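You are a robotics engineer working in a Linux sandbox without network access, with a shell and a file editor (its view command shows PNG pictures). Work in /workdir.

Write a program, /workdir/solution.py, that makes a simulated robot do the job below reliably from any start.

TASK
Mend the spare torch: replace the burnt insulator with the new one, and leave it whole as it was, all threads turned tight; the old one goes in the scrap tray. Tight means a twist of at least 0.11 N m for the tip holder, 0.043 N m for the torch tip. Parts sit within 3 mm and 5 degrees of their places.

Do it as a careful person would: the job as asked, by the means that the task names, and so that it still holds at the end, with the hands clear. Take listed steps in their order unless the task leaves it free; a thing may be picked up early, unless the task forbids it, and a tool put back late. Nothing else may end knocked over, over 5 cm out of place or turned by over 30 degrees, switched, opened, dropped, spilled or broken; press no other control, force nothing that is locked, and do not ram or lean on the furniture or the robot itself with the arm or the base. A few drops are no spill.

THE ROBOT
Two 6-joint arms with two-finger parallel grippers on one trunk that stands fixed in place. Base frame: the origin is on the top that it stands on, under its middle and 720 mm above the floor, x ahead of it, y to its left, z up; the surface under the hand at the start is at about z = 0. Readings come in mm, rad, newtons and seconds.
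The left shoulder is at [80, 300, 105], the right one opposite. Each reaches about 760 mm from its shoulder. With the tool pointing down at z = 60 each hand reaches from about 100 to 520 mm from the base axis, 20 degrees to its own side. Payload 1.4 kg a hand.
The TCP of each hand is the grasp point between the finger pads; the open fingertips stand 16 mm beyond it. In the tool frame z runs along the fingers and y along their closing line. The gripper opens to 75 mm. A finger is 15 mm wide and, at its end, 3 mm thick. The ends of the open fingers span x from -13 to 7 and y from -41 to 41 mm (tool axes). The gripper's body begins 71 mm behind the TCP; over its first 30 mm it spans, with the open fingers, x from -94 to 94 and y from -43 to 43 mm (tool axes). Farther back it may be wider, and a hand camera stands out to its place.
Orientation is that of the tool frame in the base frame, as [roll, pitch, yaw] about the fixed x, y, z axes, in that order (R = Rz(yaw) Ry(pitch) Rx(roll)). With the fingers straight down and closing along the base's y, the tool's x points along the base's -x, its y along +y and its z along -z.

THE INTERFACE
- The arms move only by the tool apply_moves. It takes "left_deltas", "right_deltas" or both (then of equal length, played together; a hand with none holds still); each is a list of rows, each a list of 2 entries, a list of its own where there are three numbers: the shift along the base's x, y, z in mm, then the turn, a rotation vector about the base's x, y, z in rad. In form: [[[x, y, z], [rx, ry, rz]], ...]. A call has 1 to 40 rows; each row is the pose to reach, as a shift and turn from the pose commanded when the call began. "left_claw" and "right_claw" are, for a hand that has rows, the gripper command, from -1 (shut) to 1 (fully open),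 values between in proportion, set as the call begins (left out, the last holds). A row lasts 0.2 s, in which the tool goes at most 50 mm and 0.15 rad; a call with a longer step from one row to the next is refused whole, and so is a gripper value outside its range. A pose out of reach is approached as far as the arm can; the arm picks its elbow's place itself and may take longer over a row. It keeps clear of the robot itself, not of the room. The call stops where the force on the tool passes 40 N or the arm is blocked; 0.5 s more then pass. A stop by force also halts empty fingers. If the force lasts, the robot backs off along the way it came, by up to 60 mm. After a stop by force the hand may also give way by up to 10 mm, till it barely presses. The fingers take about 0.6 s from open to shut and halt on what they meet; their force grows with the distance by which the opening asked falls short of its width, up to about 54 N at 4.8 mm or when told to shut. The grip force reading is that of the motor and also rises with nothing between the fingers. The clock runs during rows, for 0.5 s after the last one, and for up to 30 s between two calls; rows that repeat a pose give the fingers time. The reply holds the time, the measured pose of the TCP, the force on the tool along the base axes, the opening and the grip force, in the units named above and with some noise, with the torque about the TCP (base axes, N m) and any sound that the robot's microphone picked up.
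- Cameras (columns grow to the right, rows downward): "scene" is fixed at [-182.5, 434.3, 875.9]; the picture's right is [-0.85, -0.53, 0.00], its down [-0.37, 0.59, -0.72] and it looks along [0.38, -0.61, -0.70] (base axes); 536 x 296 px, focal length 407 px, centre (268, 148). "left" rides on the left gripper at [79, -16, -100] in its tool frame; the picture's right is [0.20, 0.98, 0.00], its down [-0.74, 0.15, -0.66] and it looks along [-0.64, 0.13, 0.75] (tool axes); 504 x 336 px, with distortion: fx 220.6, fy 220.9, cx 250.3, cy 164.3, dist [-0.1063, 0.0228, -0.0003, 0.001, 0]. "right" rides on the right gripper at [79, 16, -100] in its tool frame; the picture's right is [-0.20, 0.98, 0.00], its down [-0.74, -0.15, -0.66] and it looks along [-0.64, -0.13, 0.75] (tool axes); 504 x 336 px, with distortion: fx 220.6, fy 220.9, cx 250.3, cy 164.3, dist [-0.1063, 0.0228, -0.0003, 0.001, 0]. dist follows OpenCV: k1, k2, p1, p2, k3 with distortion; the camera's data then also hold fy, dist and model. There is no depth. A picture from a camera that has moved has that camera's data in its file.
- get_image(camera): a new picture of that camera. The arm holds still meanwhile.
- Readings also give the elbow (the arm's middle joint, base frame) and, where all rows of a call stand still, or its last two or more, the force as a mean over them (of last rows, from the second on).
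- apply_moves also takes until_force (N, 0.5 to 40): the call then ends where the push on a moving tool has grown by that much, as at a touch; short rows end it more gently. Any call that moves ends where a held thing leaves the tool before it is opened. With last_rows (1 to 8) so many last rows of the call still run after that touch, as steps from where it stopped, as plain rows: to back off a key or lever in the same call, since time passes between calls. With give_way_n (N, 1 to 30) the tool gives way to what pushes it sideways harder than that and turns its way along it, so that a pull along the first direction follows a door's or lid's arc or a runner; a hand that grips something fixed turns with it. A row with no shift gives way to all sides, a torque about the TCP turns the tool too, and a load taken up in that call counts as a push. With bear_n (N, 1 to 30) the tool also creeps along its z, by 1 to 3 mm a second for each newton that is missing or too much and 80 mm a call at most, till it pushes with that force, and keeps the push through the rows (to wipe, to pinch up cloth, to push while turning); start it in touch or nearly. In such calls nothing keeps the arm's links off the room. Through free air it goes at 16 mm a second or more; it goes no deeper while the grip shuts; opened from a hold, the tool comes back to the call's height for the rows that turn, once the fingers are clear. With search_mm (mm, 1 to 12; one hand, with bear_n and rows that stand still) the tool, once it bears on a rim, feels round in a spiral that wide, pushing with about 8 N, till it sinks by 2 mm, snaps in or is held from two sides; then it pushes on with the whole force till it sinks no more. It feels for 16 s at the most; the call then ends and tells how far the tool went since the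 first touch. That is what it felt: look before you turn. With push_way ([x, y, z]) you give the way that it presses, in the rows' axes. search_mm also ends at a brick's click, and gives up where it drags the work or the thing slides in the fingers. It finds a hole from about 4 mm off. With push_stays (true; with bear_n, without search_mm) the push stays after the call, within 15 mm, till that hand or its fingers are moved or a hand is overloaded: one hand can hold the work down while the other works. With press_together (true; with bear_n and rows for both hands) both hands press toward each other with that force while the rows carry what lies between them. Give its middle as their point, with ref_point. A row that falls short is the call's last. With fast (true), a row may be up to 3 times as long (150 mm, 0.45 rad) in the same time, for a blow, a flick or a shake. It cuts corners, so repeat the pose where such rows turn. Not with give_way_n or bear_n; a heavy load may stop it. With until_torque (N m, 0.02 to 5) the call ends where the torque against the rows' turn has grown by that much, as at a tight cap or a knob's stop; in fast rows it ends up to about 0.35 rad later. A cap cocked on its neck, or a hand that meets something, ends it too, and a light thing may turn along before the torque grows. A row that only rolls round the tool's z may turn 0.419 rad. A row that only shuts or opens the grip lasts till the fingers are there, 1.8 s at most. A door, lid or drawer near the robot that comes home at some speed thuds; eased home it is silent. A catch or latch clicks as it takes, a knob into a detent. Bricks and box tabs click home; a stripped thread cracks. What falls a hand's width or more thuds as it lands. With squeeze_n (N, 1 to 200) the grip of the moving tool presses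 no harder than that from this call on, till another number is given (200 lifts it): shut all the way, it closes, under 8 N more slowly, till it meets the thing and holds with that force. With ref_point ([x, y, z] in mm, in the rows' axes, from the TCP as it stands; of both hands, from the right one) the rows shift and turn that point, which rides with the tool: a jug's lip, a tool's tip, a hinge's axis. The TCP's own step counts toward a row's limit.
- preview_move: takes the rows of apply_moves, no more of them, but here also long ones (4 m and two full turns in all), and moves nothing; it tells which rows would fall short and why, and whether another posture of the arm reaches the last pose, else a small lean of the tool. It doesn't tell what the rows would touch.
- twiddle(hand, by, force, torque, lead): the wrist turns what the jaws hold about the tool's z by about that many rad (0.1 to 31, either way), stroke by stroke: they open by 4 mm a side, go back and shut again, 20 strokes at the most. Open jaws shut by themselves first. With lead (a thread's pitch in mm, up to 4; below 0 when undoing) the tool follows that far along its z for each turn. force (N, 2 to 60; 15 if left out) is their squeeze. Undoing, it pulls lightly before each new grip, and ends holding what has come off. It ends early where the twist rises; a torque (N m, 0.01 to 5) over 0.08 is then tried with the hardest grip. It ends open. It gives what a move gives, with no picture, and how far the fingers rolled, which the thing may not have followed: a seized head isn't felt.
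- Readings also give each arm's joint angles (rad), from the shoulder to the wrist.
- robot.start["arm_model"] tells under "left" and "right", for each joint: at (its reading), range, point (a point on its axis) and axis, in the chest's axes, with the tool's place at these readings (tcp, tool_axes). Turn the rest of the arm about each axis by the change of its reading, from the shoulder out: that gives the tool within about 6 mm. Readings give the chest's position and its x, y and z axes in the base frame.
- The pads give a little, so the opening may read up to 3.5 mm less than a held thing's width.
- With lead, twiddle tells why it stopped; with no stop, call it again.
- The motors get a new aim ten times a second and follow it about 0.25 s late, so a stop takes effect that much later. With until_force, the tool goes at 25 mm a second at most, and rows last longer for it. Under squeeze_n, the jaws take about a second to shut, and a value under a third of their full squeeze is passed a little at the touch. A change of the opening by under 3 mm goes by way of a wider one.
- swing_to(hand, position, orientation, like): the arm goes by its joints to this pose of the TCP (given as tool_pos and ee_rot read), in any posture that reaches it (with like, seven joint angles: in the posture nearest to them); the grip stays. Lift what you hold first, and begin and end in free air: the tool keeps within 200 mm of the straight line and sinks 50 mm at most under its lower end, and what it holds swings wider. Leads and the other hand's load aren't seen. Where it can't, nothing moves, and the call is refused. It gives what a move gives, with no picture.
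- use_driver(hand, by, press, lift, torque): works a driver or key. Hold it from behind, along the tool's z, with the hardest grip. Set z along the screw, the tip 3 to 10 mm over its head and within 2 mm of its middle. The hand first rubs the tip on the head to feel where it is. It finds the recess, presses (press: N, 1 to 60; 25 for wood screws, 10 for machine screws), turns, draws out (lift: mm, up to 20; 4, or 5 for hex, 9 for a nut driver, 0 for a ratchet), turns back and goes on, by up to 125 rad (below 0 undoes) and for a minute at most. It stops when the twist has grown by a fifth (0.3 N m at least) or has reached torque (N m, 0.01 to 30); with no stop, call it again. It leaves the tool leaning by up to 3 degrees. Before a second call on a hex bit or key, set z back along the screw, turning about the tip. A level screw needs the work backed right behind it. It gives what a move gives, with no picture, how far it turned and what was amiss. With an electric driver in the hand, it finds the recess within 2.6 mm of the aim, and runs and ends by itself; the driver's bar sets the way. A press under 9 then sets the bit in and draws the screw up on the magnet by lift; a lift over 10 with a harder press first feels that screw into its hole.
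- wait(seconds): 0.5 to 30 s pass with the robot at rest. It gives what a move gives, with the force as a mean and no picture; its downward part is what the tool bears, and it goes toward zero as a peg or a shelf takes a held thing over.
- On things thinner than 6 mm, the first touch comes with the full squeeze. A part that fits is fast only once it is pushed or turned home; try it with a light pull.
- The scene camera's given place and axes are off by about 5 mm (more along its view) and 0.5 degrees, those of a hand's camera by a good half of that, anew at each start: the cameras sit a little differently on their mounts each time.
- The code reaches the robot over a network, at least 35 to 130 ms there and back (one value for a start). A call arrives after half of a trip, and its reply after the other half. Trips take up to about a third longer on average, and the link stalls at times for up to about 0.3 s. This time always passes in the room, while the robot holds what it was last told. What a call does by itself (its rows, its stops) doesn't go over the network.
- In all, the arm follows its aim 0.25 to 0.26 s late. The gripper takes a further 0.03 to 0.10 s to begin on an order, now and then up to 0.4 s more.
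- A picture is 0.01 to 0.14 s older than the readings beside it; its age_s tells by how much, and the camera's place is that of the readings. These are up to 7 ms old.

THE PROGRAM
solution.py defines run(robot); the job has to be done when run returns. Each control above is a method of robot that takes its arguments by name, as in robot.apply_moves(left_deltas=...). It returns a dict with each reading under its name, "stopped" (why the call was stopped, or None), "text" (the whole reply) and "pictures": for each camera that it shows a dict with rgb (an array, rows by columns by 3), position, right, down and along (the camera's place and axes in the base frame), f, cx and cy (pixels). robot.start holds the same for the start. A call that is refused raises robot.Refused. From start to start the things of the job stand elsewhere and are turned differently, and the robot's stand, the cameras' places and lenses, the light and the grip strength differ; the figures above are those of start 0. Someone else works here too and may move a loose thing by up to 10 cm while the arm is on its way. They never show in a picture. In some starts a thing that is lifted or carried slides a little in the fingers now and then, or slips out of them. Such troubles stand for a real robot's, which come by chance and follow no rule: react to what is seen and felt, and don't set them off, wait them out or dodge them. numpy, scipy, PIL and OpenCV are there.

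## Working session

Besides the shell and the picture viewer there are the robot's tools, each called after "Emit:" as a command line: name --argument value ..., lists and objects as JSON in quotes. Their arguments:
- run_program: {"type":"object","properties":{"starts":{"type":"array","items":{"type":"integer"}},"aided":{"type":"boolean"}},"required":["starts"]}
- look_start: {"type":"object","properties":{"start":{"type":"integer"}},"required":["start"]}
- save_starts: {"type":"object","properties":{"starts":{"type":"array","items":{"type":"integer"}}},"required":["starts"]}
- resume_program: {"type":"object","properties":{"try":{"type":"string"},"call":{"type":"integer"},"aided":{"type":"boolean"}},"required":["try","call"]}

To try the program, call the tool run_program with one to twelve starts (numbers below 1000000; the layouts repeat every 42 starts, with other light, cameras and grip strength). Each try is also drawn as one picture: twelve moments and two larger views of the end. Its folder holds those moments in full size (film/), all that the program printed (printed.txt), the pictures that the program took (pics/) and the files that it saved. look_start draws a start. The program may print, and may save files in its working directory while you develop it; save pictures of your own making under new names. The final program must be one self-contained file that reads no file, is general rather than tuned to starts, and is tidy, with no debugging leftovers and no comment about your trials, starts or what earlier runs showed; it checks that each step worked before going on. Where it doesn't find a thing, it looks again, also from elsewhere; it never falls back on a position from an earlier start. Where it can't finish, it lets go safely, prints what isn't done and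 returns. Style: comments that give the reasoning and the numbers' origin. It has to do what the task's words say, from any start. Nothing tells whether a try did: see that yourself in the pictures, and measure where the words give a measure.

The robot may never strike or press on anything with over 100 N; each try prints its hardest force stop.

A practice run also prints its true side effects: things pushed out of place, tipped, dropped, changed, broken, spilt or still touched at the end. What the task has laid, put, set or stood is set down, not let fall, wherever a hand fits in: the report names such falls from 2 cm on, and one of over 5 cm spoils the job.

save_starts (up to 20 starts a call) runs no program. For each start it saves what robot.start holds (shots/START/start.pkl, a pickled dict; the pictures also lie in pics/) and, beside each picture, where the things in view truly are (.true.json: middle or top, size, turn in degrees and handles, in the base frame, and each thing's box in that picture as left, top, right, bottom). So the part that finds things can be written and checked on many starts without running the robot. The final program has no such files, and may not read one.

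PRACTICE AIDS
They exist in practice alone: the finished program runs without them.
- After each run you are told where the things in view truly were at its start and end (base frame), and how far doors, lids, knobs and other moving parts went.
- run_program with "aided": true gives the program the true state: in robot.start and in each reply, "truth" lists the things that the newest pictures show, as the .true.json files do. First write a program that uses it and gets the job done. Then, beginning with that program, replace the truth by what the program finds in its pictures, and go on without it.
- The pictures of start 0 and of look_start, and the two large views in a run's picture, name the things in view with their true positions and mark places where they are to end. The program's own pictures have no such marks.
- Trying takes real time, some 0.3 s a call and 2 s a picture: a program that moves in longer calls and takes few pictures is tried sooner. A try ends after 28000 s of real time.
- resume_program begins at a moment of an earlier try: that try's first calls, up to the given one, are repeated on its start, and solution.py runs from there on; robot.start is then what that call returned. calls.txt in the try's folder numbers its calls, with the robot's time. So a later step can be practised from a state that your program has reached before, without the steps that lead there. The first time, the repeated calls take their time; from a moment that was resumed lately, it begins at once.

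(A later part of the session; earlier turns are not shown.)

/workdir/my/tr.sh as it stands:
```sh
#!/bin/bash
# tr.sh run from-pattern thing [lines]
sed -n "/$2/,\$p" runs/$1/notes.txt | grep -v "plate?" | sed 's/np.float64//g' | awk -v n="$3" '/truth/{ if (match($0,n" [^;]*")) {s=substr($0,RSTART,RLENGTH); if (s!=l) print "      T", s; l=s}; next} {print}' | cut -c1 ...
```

```bash
cd /workdir; my/tr.sh 033_start92 "STEP 9" "torch nozzle" 900 | grep -v "  seen" | cut -c1-150 | head -90; echo; my/tr.sh 033_start124 "STEP 5" "new insulator" 900 | grep -v "  seen\|  go " | head -50 | cut -c1-150
```

```text
[ 299] STEP 9 fitting the nozzle cpu 29.80
[ 299] plan nozzle ('right', (13.8), 'lean', (0.1), 'swing', (0.0))
[ 299] TAKE nozzle
[ 300] travel [  67.48 -168.44  117.73] clear 15 at 172.73 172.73 16
      T torch nozzle [281.0, -274.0, 44.0]
[ 302]   match nozzle  [  69.58 -166.75   45.73] 0.73 169
      go [1.5 4.2 0.7] -> [ 0.3  2.3  1.1  0.4 -0.3 -0.8] 
      go [  0.3   2.3 -82.3] -> [ 1.3  0.4  0.8  0.4 -0.3 -1.1] 
      go [1.3 0.4 0.8] -> [ 0.6  1.5 -0.3  0.3  0.1 -0.7] 
      go [ 0.6  1.5 -0.3] -> [-0.3  0.1 -0.4  0.2 -0.  -0.8] 
[ 307]   match nozzle  [  66.98 -167.28   45.73] 0.52 208
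[ 307]   off by [-2.94 -0.46 -0.38  0.22 -0.02 -0.79]
      go [-2.9 -0.5 -0.4] -> [-0.9  0.5 -0.1  0.2 -0.  -0.3] 
[ 309]   match nozzle  [  66.86 -168.1    45.73] 0.50 204
[ 309]   off by [-1.01 -0.32 -0.07  0.21 -0.03 -0.34]
[ 311]   shut 28.00 42.10
      T torch nozzle [280.0, -274.0, 75.0]
[ 313]   held nozzle [-3.37  1.49 -0.6 ] 0.63 159 | slid [-3.89  2.57  0.29] 0.57 171 opening 27.80
[ 313] PUT ON nozzle
[ 313] travel [ -2.8   -3.41 183.36] clear 9 at 165.72 183.36 14
[ 314]   STOPPED ['stopped in row 9 (right hand): the held thing left the tool; the commanded pose is now the measured one']
Trouble in fitting the nozzle: the right hand was stopped (stopped in row 9 (right hand): the held thing left the tool; the commanded pose is now the 
[ 316] FIND nozzle
      T torch nozzle [284.0, -267.0, 44.0]
[ 317]   match nozzle  [ 257.41 -194.99   44.  ] 0.19 97
[ 317]   match nozzle lying [ 296.86 -201.98   14.45] 0.24 78
[ 317]   match nozzle  [  73.75 -159.94   44.  ] 0.80 131
[ 317]   match nozzle lying [ 104.06 -159.57   14.45] 0.23 133
[ 318] travel [  73.75 -159.94  102.  ] clear 15 at 165.72 127.00 7
[ 320]   match nozzle  [225.82 305.87  44.  ] 0.15 73
[ 320]   match nozzle lying [297.33 415.58  14.45] 0.48 27
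[ 320]   match nozzle  [99.78 47.66 44.  ] 0.11 94
[ 320]   match nozzle lying [129.66 136.42  14.45] 0.54 52
[ 320]   match nozzle  [ 196.11 -243.5    44.  ] 0.19 78
[ 320]   match nozzle lying [ 259.04 -271.05   14.45] 0.57 56
[ 320]   match nozzle  [  75.04 -159.61   44.  ] 0.70 171
[ 320]   match nozzle lying [ 117.81 -148.99   14.45] 0.25 146
[ 320]   match nozzle  [  16.48 -143.9    44.  ] 0.10 195
[ 320]   match nozzle lying [  10.99 -116.55   14.45] 0.29 202
[ 320] plan nozzle ('right', (12.6), 'lean', (0.1), 'swing', (0.39))
[ 320] TAKE nozzle
[ 321] travel [  74.17 -160.09  116.  ] clear 15 at 127.59 127.59 3
[ 323]   match nozzle  [  75.31 -159.59   44.  ] 0.72 170
      go [ -0.3  -0.9 -82.8] -> [ 0.9  0.  -0.1 -0.   0.  -0.2] 
[ 325]   match nozzle  [  75.59 -155.12   44.  ] 0.34 207
Trouble in fitting the nozzle: the fingers could not be set round the nozzle.
      go [ 0.   0.  78.9] -> [-0.6  0.5  0.1 -0.1  0.5 -0. ] 
[ 328] FIND nozzle
[ 329]   match nozzle  [99.12 48.23 44.  ] 0.16 98
[ 329]   match nozzle lying [124.51  79.29  14.45] 0.60 85
[ 329]   match nozzle  [ 224.1  -250.85   44.  ] 0.16 79
[ 329]   match nozzle lying [ 261.37 -271.39   14.45] 0.45 75
[ 329]   match nozzle  [  75.23 -159.4    44.  ] 0.71 174
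[ 329]   match nozzle lying [ 116.3  -149.88   14.45] 0.28 144
[ 329]   match nozzle  [  11.9 -119.7   44. ] 0.06 195
[ 329]   match nozzle lying [   4.87 -118.69   14.45] 0.31 141
[ 330] travel [  75.23 -159.4   102.  ] clear 15 at 127.00 127.00 15
[ 332]   match nozzle  [ 215.86 -229.2    44.  ] 0.23 97
[ 332]   match nozzle lying [ 254.51 -278.86   14.45] 0.32 79
[ 332]   match nozzle  [  73.78 -160.47   44.  ] 0.75 173
[ 332]   match nozzle lying [  87.99 -167.07   14.45] 0.21 169
[ 332]   match nozzle  [  34.99 -142.91   44.  ] 0.04 191
[ 332]   match nozzle lying [  38.14 -160.4    14.45] 0.20 205
[ 332] plan nozzle ('right', (11.0), 'lean', (0.2), 'swing', (-0.52))
[ 332] TAKE nozzle
[ 333] travel [  71.96 -159.68  116.  ] clear 15 at 125.66 125.66 4
[ 335]   match nozzle  [  74.61 -159.63   44.  ] 0.85 181
      go [  1.    0.8 -83.3] -> [ 0.9 -1.5  1.2  0.  -0.1  0.2] 
      go [ 0.9 -1.5  1.2] -> [-1.4 -0.6 -0.7 -0.1  0.3  0.1] 
      go [-1.4 -0.6 -0.7] -> [ 2.6 -0.2  2.1  0.1 -0.3 -0.1] 
[ 339]   match nozzle  [  74.93 -160.16   44.  ] 0.59 186
[ 339]   off by [ 2.89 -0.77  2.07  0.06 -0.34 -0.05]
      go [ 2.9 -0.8  2.1] -> [ 0.6 -0.1  0.6  0.1 -0.1 -0.1] 
[ 341]   match nozzle  [  75.28 -160.89   44.  ] 0.54 203
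[ 341]   off by [ 0.92 -0.86  0.61  0.05 -0.08 -0.14]
[ 343]   shut 28.20 41.20
      T torch nozzle [284.0, -269.0, 76.0]
[ 345]   held nozzle [-0.2  -0.53 -0.22] 0.52 139 | slid [ 1.39  1.51 14.27] 0.36 145 opening 28.20
[ 345] PUT ON nozzle
[ 345] travel [ -1.72  -2.1  182.01] clear 9 at 164.80 182.01 14
      T torch nozzle [215.0, -108.0, 192.0] tilt 1
[ 347]   held nozzle [ 0.36 -1.33  0.77] 0.50 127 | slid [ 1.02  1.6  12.53] 0.39 145 opening 28.20
      go [-1.2  1.5 -4.5] -> [-0.7  0.4 -0.5 -0.1 -0.1  0.3] 
      T torch nozzle [215.0, -107.0, 189.0]
[ 349]   held nozzle [ 0.43 -1.38  0.82] 0.53 127 | slid [ 1.06  1.52 12.1 ] 0.37 145 opening 28.20
[ 349]   off by [-0.65  0.97 -1.38  0.65 -0.74  0.08]
      go [ -0.7   1.  -25.4] -> [-0.5  0.6  1.1  0.4 -0.3  0.1] 
      go [-0.5  0.6  1.1] -> [-0.1  0.7  1.2  0.1 -0.2 -0. ] 
      T torch nozzle [214.0, -106.0, 162.0] tilt 1
[ 352]   held nozzle [ 0.52 -1.6   0.96] 0.56 126 | slid [ 1.02  1.89 12.96] 0.38 146 opening 28.20

[ 201] STEP 5 fitting the new insulator cpu 22.22
[ 201] plan new insulator ('left', (-14.0), 'lean', (0.6), 'swing', (0.26))
[ 201] TAKE new insulator
[ 201] travel [  -6.9  -101.44  160.  ] clear 15 at 127.51 160.00 13
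[ 204] travel [ 70.78  96.9  140.  ] clear 15 at 189.83 140.00 36
      T new insulator [15.0, 91.0, 6.0]
[ 207] travel [-21.55  33.7  140.  ] clear 9 at 220.16 220.16 25
Trouble in fitting the new insulator: the left hand has no free way to [31. 87. 58.].
[ 213] travel [ -6.9  218.95 160.  ] clear 12 at 140.57 160.00 21
[ 228] plan new insulator None
[ 228] plan new insulator None
Trouble in fitting the new insulator: neither hand has a way to move the new insulator.
[ 230] travel [ -0.06 221.8  160.  ] clear 15 at 189.61 160.00 3
[ 245] plan new insulator None
[ 245] plan new insulator ('left', (-18.2), 'lean', (0.7), 'swing', (0.26))
[ 245] TAKE new insulator
[ 246] travel [-90.83 146.8   58.  ] clear 9 at 189.08 158.00 14
[ 248]   match new insulator  [-93.76 142.75   6.  ] 0.92 113
[ 251]   lowered [2.22 2.45 2.93] [-1.6, 10.9, 18.4] [0.2, -0.21, 0.26]
[ 251]   floor 0.00 -> 4.93
[ 254]   match new insulator  [-95.73 150.27  10.93] 0.67 104
[ 254]   off by [-2.81  7.17 -0.15  0.05 -0.05  0.03]
[ 256]   match new insulator  [-96.87 151.02  10.93] 0.78 96
[ 256]   off by [-1.66  1.43  0.01  0.43  0.01  0.03]
[ 260]   match new insulator  [-96.13 148.82  10.93] 0.89 92
[ 260]   off by [ 0.65 -2.49  0.89 -0.1   0.23  0.06]
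[ 264]   match new insulator  [-95.81 148.89  10.93] 0.89 95
[ 264]   off by [-0.09 -0.22 -0.24  0.07  0.22 -0.19]
[ 266]   shut 19.50 21.70
      T new insulator [15.0, 92.0, 39.0]
[ 268]   held new insulator [-0.45  0.33 -0.13] 0.89 72 | slid [-2.01  6.54 13.65] 0.72 61 opening 19.50
[ 268] park new insulator [216. -84.] 1.83 False
[ 268] SET DOWN new insulator
[ 268] travel [ 93.71 -18.56  58.09] clear 9 at 127.60 127.60 29
      T new insulator [206.0, -77.0, 44.0] tilt 1
[ 271]   held new insulator [-0.34 -0.1  -0.55] 0.72 72 | slid [-2.23  7.61 13.07] 0.65 62 opening 19.50
[ 272]   lowered [ 2.23 -2.4   0.36] [-1.6, -0.2, 3.7] [0.04, 0.05, -0.02]
      T new insulator [209.0, -80.0, 6.0]
[ 276]   match new insulator  [ 97.28 -27.53   8.49] 0.68 111
[ 276] plan new insulator ('right', (6.6), 'lean', (0.1), 'swing', (0.39))
[ 276] TAKE new insulator
[ 276] travel [ -3.93 220.13 160.  ] clear 15 at 127.90 160.00 18
[ 280] travel [ 97.03 -28.5   58.  ] clear 9 at 188.00 188.00 26
[ 283]   match new insulator  [ 91.56 -31.13   8.49] 0.82 91
[ 286]   match new insulator  [ 87.06 -26.63   8.49] 0.00 25
[ 286]   off by [ 0.1  -0.15  0.81 -0.37 -0.34 -0.04]
[ 288]   shut 19.80 21.60
      T new insulator [207.0, -79.0, 40.0]
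[ 290]   held new insulator [-0.97  1.19  0.2 ] 0.46 89 | slid [-4.73  6.06 -1.23] 0.92 91 opening 19.80
[ 290]   SLID
```

```bash
cd /workdir; my/tr.sh 033_start60 "STEP 6" "gas diffuser" 900 | grep -v "  seen\|  go " | head -30 | cut -c1-150;  my/tr.sh 033_start60 "\[ 370\]" "tip holder" 900 | grep -v "  seen\|  go " | head -36 | cut -c1-150
```

```text
[ 161] STEP 6 fitting the gas diffuser cpu 21.30
[ 161] plan gas diffuser ('right', (15.0), 'lean', (0.0), 'swing', (0.0))
[ 161] TAKE gas diffuser
[ 162] travel [  27.19 -340.28   58.  ] clear 9 at 128.00 128.00 27
      T gas diffuser [176.0, -332.0, 9.0]
[ 164]   match gas diffuser  [  42.19 -337.28   11.99] 0.00 96
Trouble in fitting the gas diffuser: the gas diffuser is not where it was.
[ 167] FIND gas diffuser
[ 168]   match gas diffuser  [ 291.44 -187.55    9.  ] 0.24 70
[ 168]   match gas diffuser lying [ 270.75 -197.     10.5 ] 0.36 58
[ 168] travel [ -21.5  -319.21  160.  ] clear 15 at 120.00 160.00 5
[ 183]   match gas diffuser  [-19.03 -33.79  35.  ] 0.28 58
[ 183]   match gas diffuser lying [-19.66 -32.36  36.5 ] 0.48 42
[ 183]   match gas diffuser  [-271.22   86.91    9.  ] 0.25 72
[ 183]   match gas diffuser lying [-273.82   86.82   10.5 ] 0.25 53
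[ 183]   match gas diffuser  [  -5.5  -127.78    9.  ] 0.21 72
[ 183]   match gas diffuser lying [ -12.51 -129.46   10.5 ] 0.50 60
[ 183]   match gas diffuser  [   6.78 -149.46    9.  ] 0.30 57
[ 183]   match gas diffuser lying [ -13.49 -130.07   10.5 ] 0.29 49
[ 183]   match gas diffuser  [-256.69  103.7     9.  ] 0.24 85
[ 183]   match gas diffuser lying [-256.74  101.63   10.5 ] 0.43 70
[ 183]   match gas diffuser  [ 263.57 -280.16    9.  ] 0.61 38
[ 183]   match gas diffuser lying [ 256.01 -278.9    10.5 ] 0.70 33
[ 183]   match gas diffuser  [-17.38 -32.83  35.  ] 0.28 69
[ 183]   match gas diffuser lying [-17.95 -32.96  36.5 ] 0.45 44
[ 183]   match gas diffuser  [  -5.06 -127.58    9.  ] 0.27 70
[ 183]   match gas diffuser lying [ -11.97 -129.37   10.5 ] 0.55 58
[ 183]   match gas diffuser  [ 251.59 -256.15    9.  ] 0.47 40
[ 183]   match gas diffuser lying [ 248.77 -256.45   10.5 ] 0.69 35
[ 183]   match gas diffuser  [ 230.12 -269.95    9.  ] 0.09 44
[ 370]   lowered [-0.74 -0.39 -0.33] [0.3, -1.2, 7.4] [-0.14, -0.05, -0.01]
[ 370]   floor 4.03 -> 5.70
      T tip holder [260.0, -255.0, 11.0]
[ 373]   match tip holder  [  39.16 -194.86   28.7 ] 0.48 143
[ 373]   off by [ 0.26 -1.83 -0.23  0.28  0.14  0.61]
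[ 375]   shut 16.60 37.80
      T tip holder [260.0, -253.0, 45.0] tilt 1
[ 377]   held tip holder [-0.15  0.17  0.53] 0.36 95 | slid [-3.44  6.59  2.17] 0.61 98 opening 16.60
[ 377]   SLID
[ 377] park tip holder [ 261. -240.] 14.61 False
[ 377] SET DOWN tip holder
[ 377] travel [  37.79 -199.59   65.82] clear 15 at 131.92 131.92 4
      T tip holder [258.0, -260.0, 49.0] tilt 3
[ 379]   held tip holder [ 0.15 -0.33 -0.24] 0.70 97 | slid [ 0.1  -0.22 -0.14] 0.70 97 opening 16.60
[ 380]   lowered [-0.78 -0.34  2.94] [0.3, -0.4, 10.9] [-0.08, 0.03, 0.01]
      T tip holder [259.0, -256.0, 11.0]
[ 384]   match tip holder  [  41.16 -199.13   27.93] 0.60 100
[ 384] plan gas diffuser None
[ 384] plan gas diffuser None
[ 384] plan tip holder ('right', (14.6), 'lean', (-0.0), 'swing', (-0.13))
[ 384] TAKE tip holder
[ 385] travel [  41.16 -199.13   78.93] clear 9 at 118.63 118.63 3
[ 387]   match tip holder  [  42.07 -198.57   27.93] 0.48 99
[ 389]   lowered [-0.81  0.11  4.27] [0.8, 0.6, 13.0] [-0.19, -0.11, -0.01]
[ 389]   floor 4.93 -> 11.21
[ 392]   match tip holder  [  36.36 -195.01   34.21] 0.32 145
Trouble in fitting the gas diffuser: the fingers could not be set round the tip holder.
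[ 395] FIND tip holder
[ 396]   match tip holder  [  44.1  -198.18   23.  ] 0.60 81
[ 396]   match tip holder lying [  58.81 -196.17    9.2 ] 0.44 94
[ 396]   match tip holder  [ 19.89 -56.55  29.19] 0.17 121
[ 396]   match tip holder lying [ -2.3  -48.16  35.2 ] 0.22 173
[ 396]   match tip holder  [   7.57 -153.71   23.  ] 0.21 90
[ 396]   match tip holder lying [  12.83 -133.9     9.2 ] 0.25 117
[ 397] travel [  44.1  -198.18   91.  ] clear 9 at 116.00 116.00 7
[ 399]   match tip holder  [ 92.57 201.43  27.  ] 0.28 85
```

```bash
cd /workdir && ls && wc -l src/* && cat src/a_head.py
```

```text
build.py
exp
my
pics
runs
shots
solution.py
src
src_bak1
start0
   96 src/a_head.py
  117 src/b_things.py
  184 src/c_view.py
  259 src/d_hand.py
  125 src/e_bench.py
 1055 src/f_job.py
   75 src/z_dev.py
 1911 total
"""Mend the spare torch: swap its burnt insulator for the new one and put it together again.

From the stem up the torch is: insulator, gas diffuser, tip holder (the tip rides in it) and
nozzle.  The parts come off in turn and stand on the bench, the burnt insulator goes in the scrap
tray, and they go back on in reverse order.

The arm's readings are off by millimetres and degrees, so all fine work is guided by the hand
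camera: outlines of known shapes are fitted to the picture's edges.  The torch's base plate is the
landmark that tells where the hand truly is.  The last millimetre is found by feel.

Lengths are in mm, angles in rad, forces in N.  A pose is a 4 x 4 matrix.
"""
from collections import namedtuple
from contextlib import suppress
from itertools import chain, islice, product

import cv2
import numpy as np
from numpy.linalg import inv, norm
from scipy.ndimage import map_coordinates, maximum_filter1d
from scipy.spatial.transform import Rotation


class Trouble(Exception):
    """A step did not work."""


# ------------------------------------------------------------------------------------- geometry

UP = np.array([0.0, 0.0, 1.0])


def turn(vector):
    return Rotation.from_rotvec(vector).as_matrix()


def pose(position=(0, 0, 0), rotation=np.eye(3)):
    matrix = np.eye(4)
    matrix[:3, :3], matrix[:3, 3] = rotation, position
    return matrix


def spin(angle):
    """A turn about the z axis, as a pose."""
    return pose(rotation=turn(angle * UP))


def carry(frame, points):
    return points @ frame[:3, :3].T + frame[:3, 3]


def gap(start, end):
    """Shift and rotation vector, in the outer axes, that take one pose to the other."""
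    rotation = Rotation.from_matrix(end[:3, :3] @ start[:3, :3].T)
    return np.r_[end[:3, 3] - start[:3, 3], rotation.as_rotvec()]


def nudged(start, step):
    return pose(start[:3, 3] + step[:3], turn(step[3:]) @ start[:3, :3])


def raised(start, height):
    return pose(height * UP) @ start


def pointing_down(yaw, lean=0.0):
    """Tool axes with the fingers down, leaning away from the camera's side."""
    return turn(yaw * UP) @ turn([0, -lean, 0]) @ np.diag([-1.0, 1.0, -1.0])


def yaw_of(tool):
    return np.arctan2(-tool[0, 1], tool[1, 1])


def wrapped(angle):
    return (angle + np.pi) % (2 * np.pi) - np.pi


def grid(step, x, y=0, z=0):
    """Offsets on a grid that reaches so far to both sides along each axis."""
    axes = [step * np.arange(-int(half / step), int(half / step) + 1) for half in (x, y, z)]
    return np.stack(np.meshgrid(*axes), -1).reshape(-1, 3).astype(float)


def lathe(*profile, sides=40):
    """Corners of a turned body, from (radius, height) pairs."""
    angles = np.arange(sides) * 2 * np.pi / sides
    return np.vstack([np.c_[r * np.cos(angles), r * np.sin(angles), np.full(sides, z)]
                      for r, z in profile])


def box(half_x, half_y, bottom, top):
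    return np.array([[i * half_x, j * half_y, z]
                     for z in (bottom, top) for i in (-1, 1) for j in (-1, 1)], float)
```

```bash
cd /workdir && cat src/b_things.py src/c_view.py
```

```text
# --------------------------------------------------------------------------------------- things
# A shape is a list of convex pieces, (corners, key); later pieces hide earlier ones.  The key is
# a weighting of red, green and blue that rises from the piece to what lies round it.  All sizes
# were measured in pictures from the hand cameras.

GREEN = (-0.65, 0, 1)       # blind to shadows on the blue bench
YELLOW = (-0.7, 0, 0.7)
RED = (-0.7, 0.7, 0)
BRIGHT = (0, 0, -1)
WHITE = (-1, 0, 0.4)
DARK = (0.3, 0.4, 0.3)
FINGER = (-0.5, 0, 1)
ANY_EDGE = (0, 0, 0)        # metal mirrors its surroundings, so any step in colour counts
NO_EDGE = None              # the piece only hides others

PLATE = box(40.16, 60.17, 2.44, 6.19)
BOLTS = [lathe((6.15, 8.93)) + [28 * i, 48 * j, 0] for i in (-1, 1) for j in (-1, 1)]
CLAMP = box(25, 32, 6, 26)
COLLAR = lathe((16.5, 20), (16.5, 36), (14.5, 50))
TORCH_BASE = ([(PLATE, GREEN)] + [(bolt, BRIGHT) for bolt in BOLTS]
              + [(CLAMP, NO_EDGE), (COLLAR, NO_EDGE)])
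STEM = lathe((10.8, 50), (10.8, 62), (6.8, 91), (3.9, 100))
STEM_TOP = 100.0
TRAY = [(box(55, 45, 0, 28), YELLOW)]
TRAY_FLOOR = 4.0
TRUNK = ((55, 45), (34, 100), (20, 400))        # radius and height of its steps
ARM_FOOT, IDLE_ARM = (64, 160), (100, 400)      # the robot keeps a hand out of these cylinders
PITCH = 1.25                                    # of the tip holder's thread
THREAD_START = 96.0                             # height of the holder's foot before it bites


class Part:
    """A turned part of the torch.  Its frame has the origin in the middle of its foot.

    seat: height of the foot on the torch.  rims: heights of the edges on which it can catch when
    put on, each with the tilt that it has room for there.  pinch: height over the foot at which the
    finger pads take it; pinch_lying: the same for when it has fallen over.
    """

    def __init__(self, name, shape, seat, rims, pinch, pinch_lying, width, squeeze):
        self.name, self.shape, self.seat, self.rims = name, shape, seat, rims
        self.pinch, self.pinch_lying, self.width, self.squeeze = pinch, pinch_lying, width, squeeze
        self.corners = np.vstack([corners for corners, _ in shape])
        self.height = self.corners[:, 2].max()
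        self.radius = norm(self.corners[:, :2], axis=1).max()
        self.place = None       # pose on the bench or the torch; None while held or lost


def ring(height, key):
    """The outside, and the rims of the bore at both ends."""
    return [(lathe((10.5, 0), (10.5, height)), key),
            (lathe((7.1, 0)), ANY_EDGE), (lathe((7.1, height)), ANY_EDGE)]


def torch_parts():
    """The parts from the top down, and the new insulator.

    The fingertips end 6 mm beyond the pinch, so they stay 3.5 mm or more clear of what is below.
    The nozzle is taken low, since it has to rise 90 mm and the arm reaches only so high; 8 mm
    lower, its top would meet the palm.
    """
    nozzle = [(lathe((14.45, 0), (14.45, 67.2), (10.27, 88)), ANY_EDGE), (lathe((10.27, 88)), DARK)]
    holder = [(lathe((9.2, 0), (9.2, 22)), ANY_EDGE),
              (lathe((4.83, 22), (4.83, 39.9), (2.87, 46)), ANY_EDGE)]
    insulator = dict(seat=62, rims={91: 0.18}, pinch=9.5, pinch_lying=6, width=21, squeeze=25)
    return (Part('nozzle', nozzle, seat=50, rims={114: 0.16, 92: 0.1}, pinch=22, pinch_lying=50,
                 width=29, squeeze=45),
            Part('tip holder', holder, seat=92, rims={100: 0.18}, pinch=11, pinch_lying=16,
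                 width=18.5, squeeze=45),
            Part('gas diffuser', ring(18, WHITE), **dict(insulator, seat=74, pinch=11, pinch_lying=9)),
            Part('burnt insulator', ring(12, ANY_EDGE), **insulator),
            Part('new insulator', ring(12, RED), **insulator))


def torch_tip():
    """The tip is never taken out of its holder, only tried for tightness."""
    return Part('torch tip', [(lathe((4.83, 0), (2.87, 24)), ANY_EDGE)], seat=114, rims={},
                pinch=10, pinch_lying=None, width=9.7, squeeze=30)


PINCH_POINT = np.array([0.0, 0.0, 10.0])        # in the tool frame, 6 mm short of the fingertips
FULLY_OPEN = 75.0
HEEL = np.array([94.0, 0.0, -85.0])             # the corner of the camera that meets the bench first


def finger_piece(side, opening, *sections):
    """Part of a finger, from cross-sections (z, least x, greatest x, thickness) in tool axes."""
    return np.array([[x, side * (opening / 2 + 0.25 + y), z]
                     for z, *xs, thickness in sections for x in xs for y in (0, thickness)])


def gripper_shape(opening):
    tips = [finger_piece(side, opening, (16, -4.85, 6, 2.73), (-20, -37.4, 7.48, 8.12))
            for side in (-1, 1)]
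    roots = [finger_piece(side, opening, (-7, -28, 9, 9), (-50, -90, 12, 47), (-66, -90, 12, 47))
             for side in (-1, 1)]
    rail = box(53, 60, -85, -65) - [41, 0, 0]
    return [(tip, FINGER) for tip in tips] + [(piece, NO_EDGE) for piece in roots + [rail]]


def gripper_points(opening):
    """Points on the underside of the hand, about 8 mm apart, to test for room."""
    def patch(x0, x1, y0, y1, z):
        return [(x, y, z) for x in np.linspace(x0, x1, int((x1 - x0) / 8) + 2)
                for y in np.linspace(y0, y1, int((y1 - y0) / 8) + 2)]

    half, finger = opening / 2, []
    for z in np.linspace(16, -45, 10):
        back, front, thickness = (np.interp(-z, [-16, 20, 45], values)
                                  for values in ([-5, -37, -90], [6, 8, 12], [3, 8, 47]))
        finger += patch(back, front, half, half + thickness, z)
    body = patch(-94, 12, -half - 47, half + 47, -55)
    camera = patch(60, 94, -32, 32, -85) + patch(12, 60, -32, 32, -110)
    wrist = lathe(*((45, z) for z in range(-130, -250, -15)), sides=24)
    return np.vstack([finger, np.multiply(finger, [1, -1, 1]), body, camera, wrist])


# --------------------------------------------------------------------------------------- seeing

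Fit = namedtuple('Fit', 'pose share count')     # share of the outline's points that met an edge
NO_FIT = Fit(None, 0.0, 0)


class View:
    """A picture from a hand camera, undistorted and colour-balanced on the blue bench top."""

    SIZE = (600, 400)                           # room for the picture once it is undistorted
    MIDDLE = np.array([300.0, 200.0])
    BENCH_COLOUR = np.array([95.0, 112.0, 130.0])

    def __init__(self, picture, tool, mount, opening):
        self.tool, self.mount, self.opening, self.focus = tool, mount, opening, picture['f']
        self.drawn = []  #DEV
        self.anchored = False       # whether the torch's plate has told where the camera truly is
        lens = np.array([[self.focus, 0, picture['cx']],
                         [0, picture.get('fy', self.focus), picture['cy']], [0, 0, 1]])
        ideal = np.array([[self.focus, 0, self.MIDDLE[0]], [0, self.focus, self.MIDDLE[1]],
                          [0, 0, 1]])
        maps = cv2.initUndistortRectifyMap(lens, np.array(picture.get('dist', np.zeros(5)), float),
                                           None, ideal, self.SIZE, cv2.CV_32FC1)
        rgb = np.asarray(picture['rgb'], np.float32)
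        rgb *= (self.BENCH_COLOUR / self.bench_colour(rgb)).astype(np.float32)
        self.image = cv2.remap(cv2.GaussianBlur(rgb, (0, 0), 0.6), *maps, cv2.INTER_CUBIC)
        self.valid = cv2.erode(cv2.remap(np.ones(rgb.shape[:2], np.uint8), *maps,
                                         cv2.INTER_NEAREST), np.ones((7, 7), np.uint8)) > 0
        red, green, blue = np.moveaxis(cv2.GaussianBlur(self.image, (0, 0), 0.8), 2, 0)
        # The bench has blue = 1.37 red, in light and in shade; grey things have about 1.
        self.bench = (blue > 1.17 * red) & (blue > 1.05 * green) & (blue > 55)
        self.colours = {GREEN: (green > 1.2 * blue) & (green > red) & (green > 30),
                        YELLOW: (green > 1.8 * blue) & (green > 0.65 * red) & (red > 90),
                        RED: (red > 1.6 * green) & (red > 1.4 * blue) & (red > 70)}

    @staticmethod
    def bench_colour(rgb):
        """The bench is the bluest large thing in sight."""
        pixels = rgb[::4, ::4].reshape(-1, 3)
        pixels = pixels[pixels[:, 2] > 60]
        blueness = pixels[:, 2] / (pixels[:, 0] + 1)
        return np.median(pixels[blueness > 0.93 * np.percentile(blueness, 85)], 0)

    @property
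    def camera(self):
        return self.tool @ self.mount

    def project(self, points):
        seen = carry(inv(self.camera), points)
        return self.MIDDLE + self.focus * seen[..., :2] / np.maximum(seen[..., 2:], 5)

    def on_level(self, pixels, height):
        """Where the rays through these pixels meet a level plane; nan if they never do."""
        rays = np.c_[(pixels - self.MIDDLE) / self.focus, np.ones(len(pixels))]
        rays, origin = rays @ self.camera[:3, :3].T, self.camera[:3, 3]
        drop = np.where(rays[:, 2] < -0.1, rays[:, 2], np.nan)
        return origin + rays * ((height - origin[2]) / drop)[:, None]

    def sample(self, image, pixels):
        columns = np.clip(np.rint(pixels[..., 0]), 0, self.SIZE[0] - 1).astype(int)
        rows = np.clip(np.rint(pixels[..., 1]), 0, self.SIZE[1] - 1).astype(int)
        return image[rows, columns]

    def fingers(self, back_to=-np.inf):
        """The pieces of the gripper, as far back from the camera as to a plane of the tool's x."""
        return [carry(self.tool, np.maximum(corners, [back_to, -np.inf, -np.inf]))
                for corners, _ in gripper_shape(self.opening)]

    def open_sight(self, hidden):
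        """Mask of the pixels that none of these convex bodies covers."""
        covered = np.zeros(self.valid.shape, np.uint8)
        for corners in hidden:
            hull = cv2.convexHull(np.rint(self.project(corners)).astype(np.int32))
            cv2.fillConvexPoly(covered, hull, 1)
        return self.valid & (cv2.dilate(covered, np.ones((3, 3), np.uint8)) == 0)

    def outline(self, shape, place):
        """Points along the shape's outline, with their outward normals in the picture and keys."""
        hulls, found, eye = [], [], carry(inv(place), self.camera[:3, 3])
        # A flat piece shows from one side only: from below if it is at the foot, else from above.
        shape = [(corners, key) for corners, key in shape if np.ptp(corners[:, 2])
                 or (eye[2] > corners[0, 2]) == (corners[0, 2] > 0)]
        for corners, _ in shape:
            corners = carry(place, corners)
            pixels = self.project(corners)
            order = cv2.convexHull(pixels.astype(np.float32), returnPoints=False)[:, 0]
            sides = np.roll(pixels[order], -1, 0) - pixels[order]
            lengths = norm(sides, axis=1) + 1e-9
            hulls.append((corners[order], pixels[order], lengths,
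                          sides[:, ::-1] * [1, -1] / lengths[:, None]))
        for index, ((_, key), (corners, _, lengths, normals)) in enumerate(zip(shape, hulls)):
            if key is NO_EDGE:
                continue
            ends = np.cumsum(lengths)
            along = np.arange(0, ends[-1] - 1e-6, max(1.5, ends[-1] / 400))
            side = np.searchsorted(ends, along, 'right')
            back = ((ends[side] - along) / lengths[side])[:, None]
            points = corners[side] * back + corners[(side + 1) % len(corners)] * (1 - back)
            pixels, free = self.project(points), np.ones(len(points), bool)
            for _, rim, _, outward in hulls[index + 1:]:
                free &= (pixels @ outward.T - (rim * outward).sum(1)).max(1) > 1.5
            found.append((points[free], normals[side][free], np.tile(key, (free.sum(), 1))))
        return [np.vstack(column) for column in zip(*found)]

    @staticmethod
    def contrast(change, keys):
        """How much a change of colour, from inside to outside, is like the edge looked for."""
        unkeyed = np.hypot(0.5 * change.mean(-1), change[..., 2] - change[..., 0])
        return np.where(keys.any(-1), (change * keys).sum(-1), unkeyed)

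    def search(self, shape, places, offsets, hidden):
        """Of these poses, each shifted by each offset, the one whose outline meets most edges."""
        sight, best = self.open_sight(hidden), (-np.inf, None)
        for place in places:
            points, normals, keys = (values[::2] for values in self.outline(shape, place))
            pixels = self.project(points + offsets[:, None])
            change = (self.sample(self.image, pixels + 2 * normals)
                      - self.sample(self.image, pixels - 2 * normals))
            edges = np.clip(self.contrast(change, keys), -25, 25) * self.sample(sight, pixels)
            scores = edges.mean(1)
            if scores.max() > best[0]:
                best = scores.max(), pose(offsets[scores.argmax()]) @ place
        return best[1]

    def edges(self, pixels, normals, keys, reach):
        """Distance along each normal to the best edge within reach, and a weight for it."""
        steps = np.arange(-reach - 1.5, reach + 1.51, 0.5)
        x, y = np.moveaxis(pixels[:, None] + normals[:, None] * steps[:, None], 2, 0)
        profile = np.stack([map_coordinates(self.image[..., c], [y, x], order=1)
                            for c in range(3)], -1)
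        slope, steps = self.contrast(profile[:, 4:] - profile[:, :-4], keys[:, None]), steps[2:-2]
        before, here, after = slope[:, :-2], slope[:, 1:-1], slope[:, 2:]
        peaks = np.where((here >= before) & (here > after) & (here > 6), here, 0)
        best = (np.sqrt(peaks) * np.exp(-0.5 * (steps[1:-1] / reach) ** 2)).argmax(1)
        before, here, after, peaks = (values[np.arange(len(best)), best]
                                      for values in (before, here, after, peaks))
        vertex = 0.25 * (before - after) / np.minimum(before - 2 * here + after, -1e-6)
        return steps[1:-1][best] + np.clip(vertex, -0.5, 0.5), np.minimum(peaks / 20, 1)

    def fit(self, shape, place, frame, spread, hidden, reaches=(4, 3, 2, 1.5, 1.5)):
        """Move a shape onto the picture's edges.

        It may shift along and turn about the axes of frame; spread holds the six standard
        deviations with which it is expected to.  reaches: how far (px) each round looks for edges.
        """
        sight, spread, state = self.open_sight(hidden), np.array(spread, float), np.zeros(6)
        to_camera, fitted = inv(self.camera), place
        for reach in reaches:
            points, normals, keys = self.outline(shape, fitted)
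            visible = self.sample(sight, self.project(points))
            if visible.sum() < 12:
                return Fit(place, 0.0, 0)
            points, normals, keys = points[visible], normals[visible], keys[visible]
            miss, weights = self.edges(self.project(points), normals, keys, reach)
            seen = carry(to_camera, points)
            pull = np.c_[normals, -(normals * seen[:, :2]).sum(1) / seen[:, 2]]
            pull = self.focus / seen[:, 2:] * pull @ (to_camera @ frame)[:3, :3]
            slopes = np.c_[pull, np.cross(carry(inv(frame), points), pull)] * spread
            step = np.zeros(6)
            for _ in range(4):
                # Cauchy weights: edges that belong to something else count for little.
                robust = weights / (1 + ((miss - slopes @ step) / (0.3 * reach)) ** 2)
                weighted = slopes.T * robust / (0.5 * reach) ** 2
                step = np.linalg.solve(weighted @ slopes + np.eye(6), weighted @ miss - state)
            state += step
            shift, rotation = np.split(state * spread, 2)
            fitted = frame @ pose(shift, turn(rotation)) @ inv(frame) @ place
        met = (weights > 0.35) & (np.abs(miss - slopes @ step) < 0.9)
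        self.drawn.append((self.project(points), met))  #DEV
        return Fit(fitted, met.mean(), len(met))

    def patches(self, mask, height, least, most):
        """Middles of the patches of a mask that cover so many mm2 of the plane at a height."""
        mask = cv2.morphologyEx(mask.astype(np.uint8), cv2.MORPH_CLOSE, np.ones((3, 3), np.uint8))
        found = []
        for contour in cv2.findContours(mask, cv2.RETR_EXTERNAL, cv2.CHAIN_APPROX_SIMPLE)[0]:
            rim = self.on_level(cv2.convexHull(contour)[:, 0].astype(float), height)
            if len(rim) > 2 and (norm(rim, axis=1) < 800).all():
                moments = cv2.moments(rim[:, :2].astype(np.float32))
                if least < moments['m00'] < most:
                    found.append(np.array([moments['m10'], moments['m01'], 0]) / moments['m00'])
        return found
```

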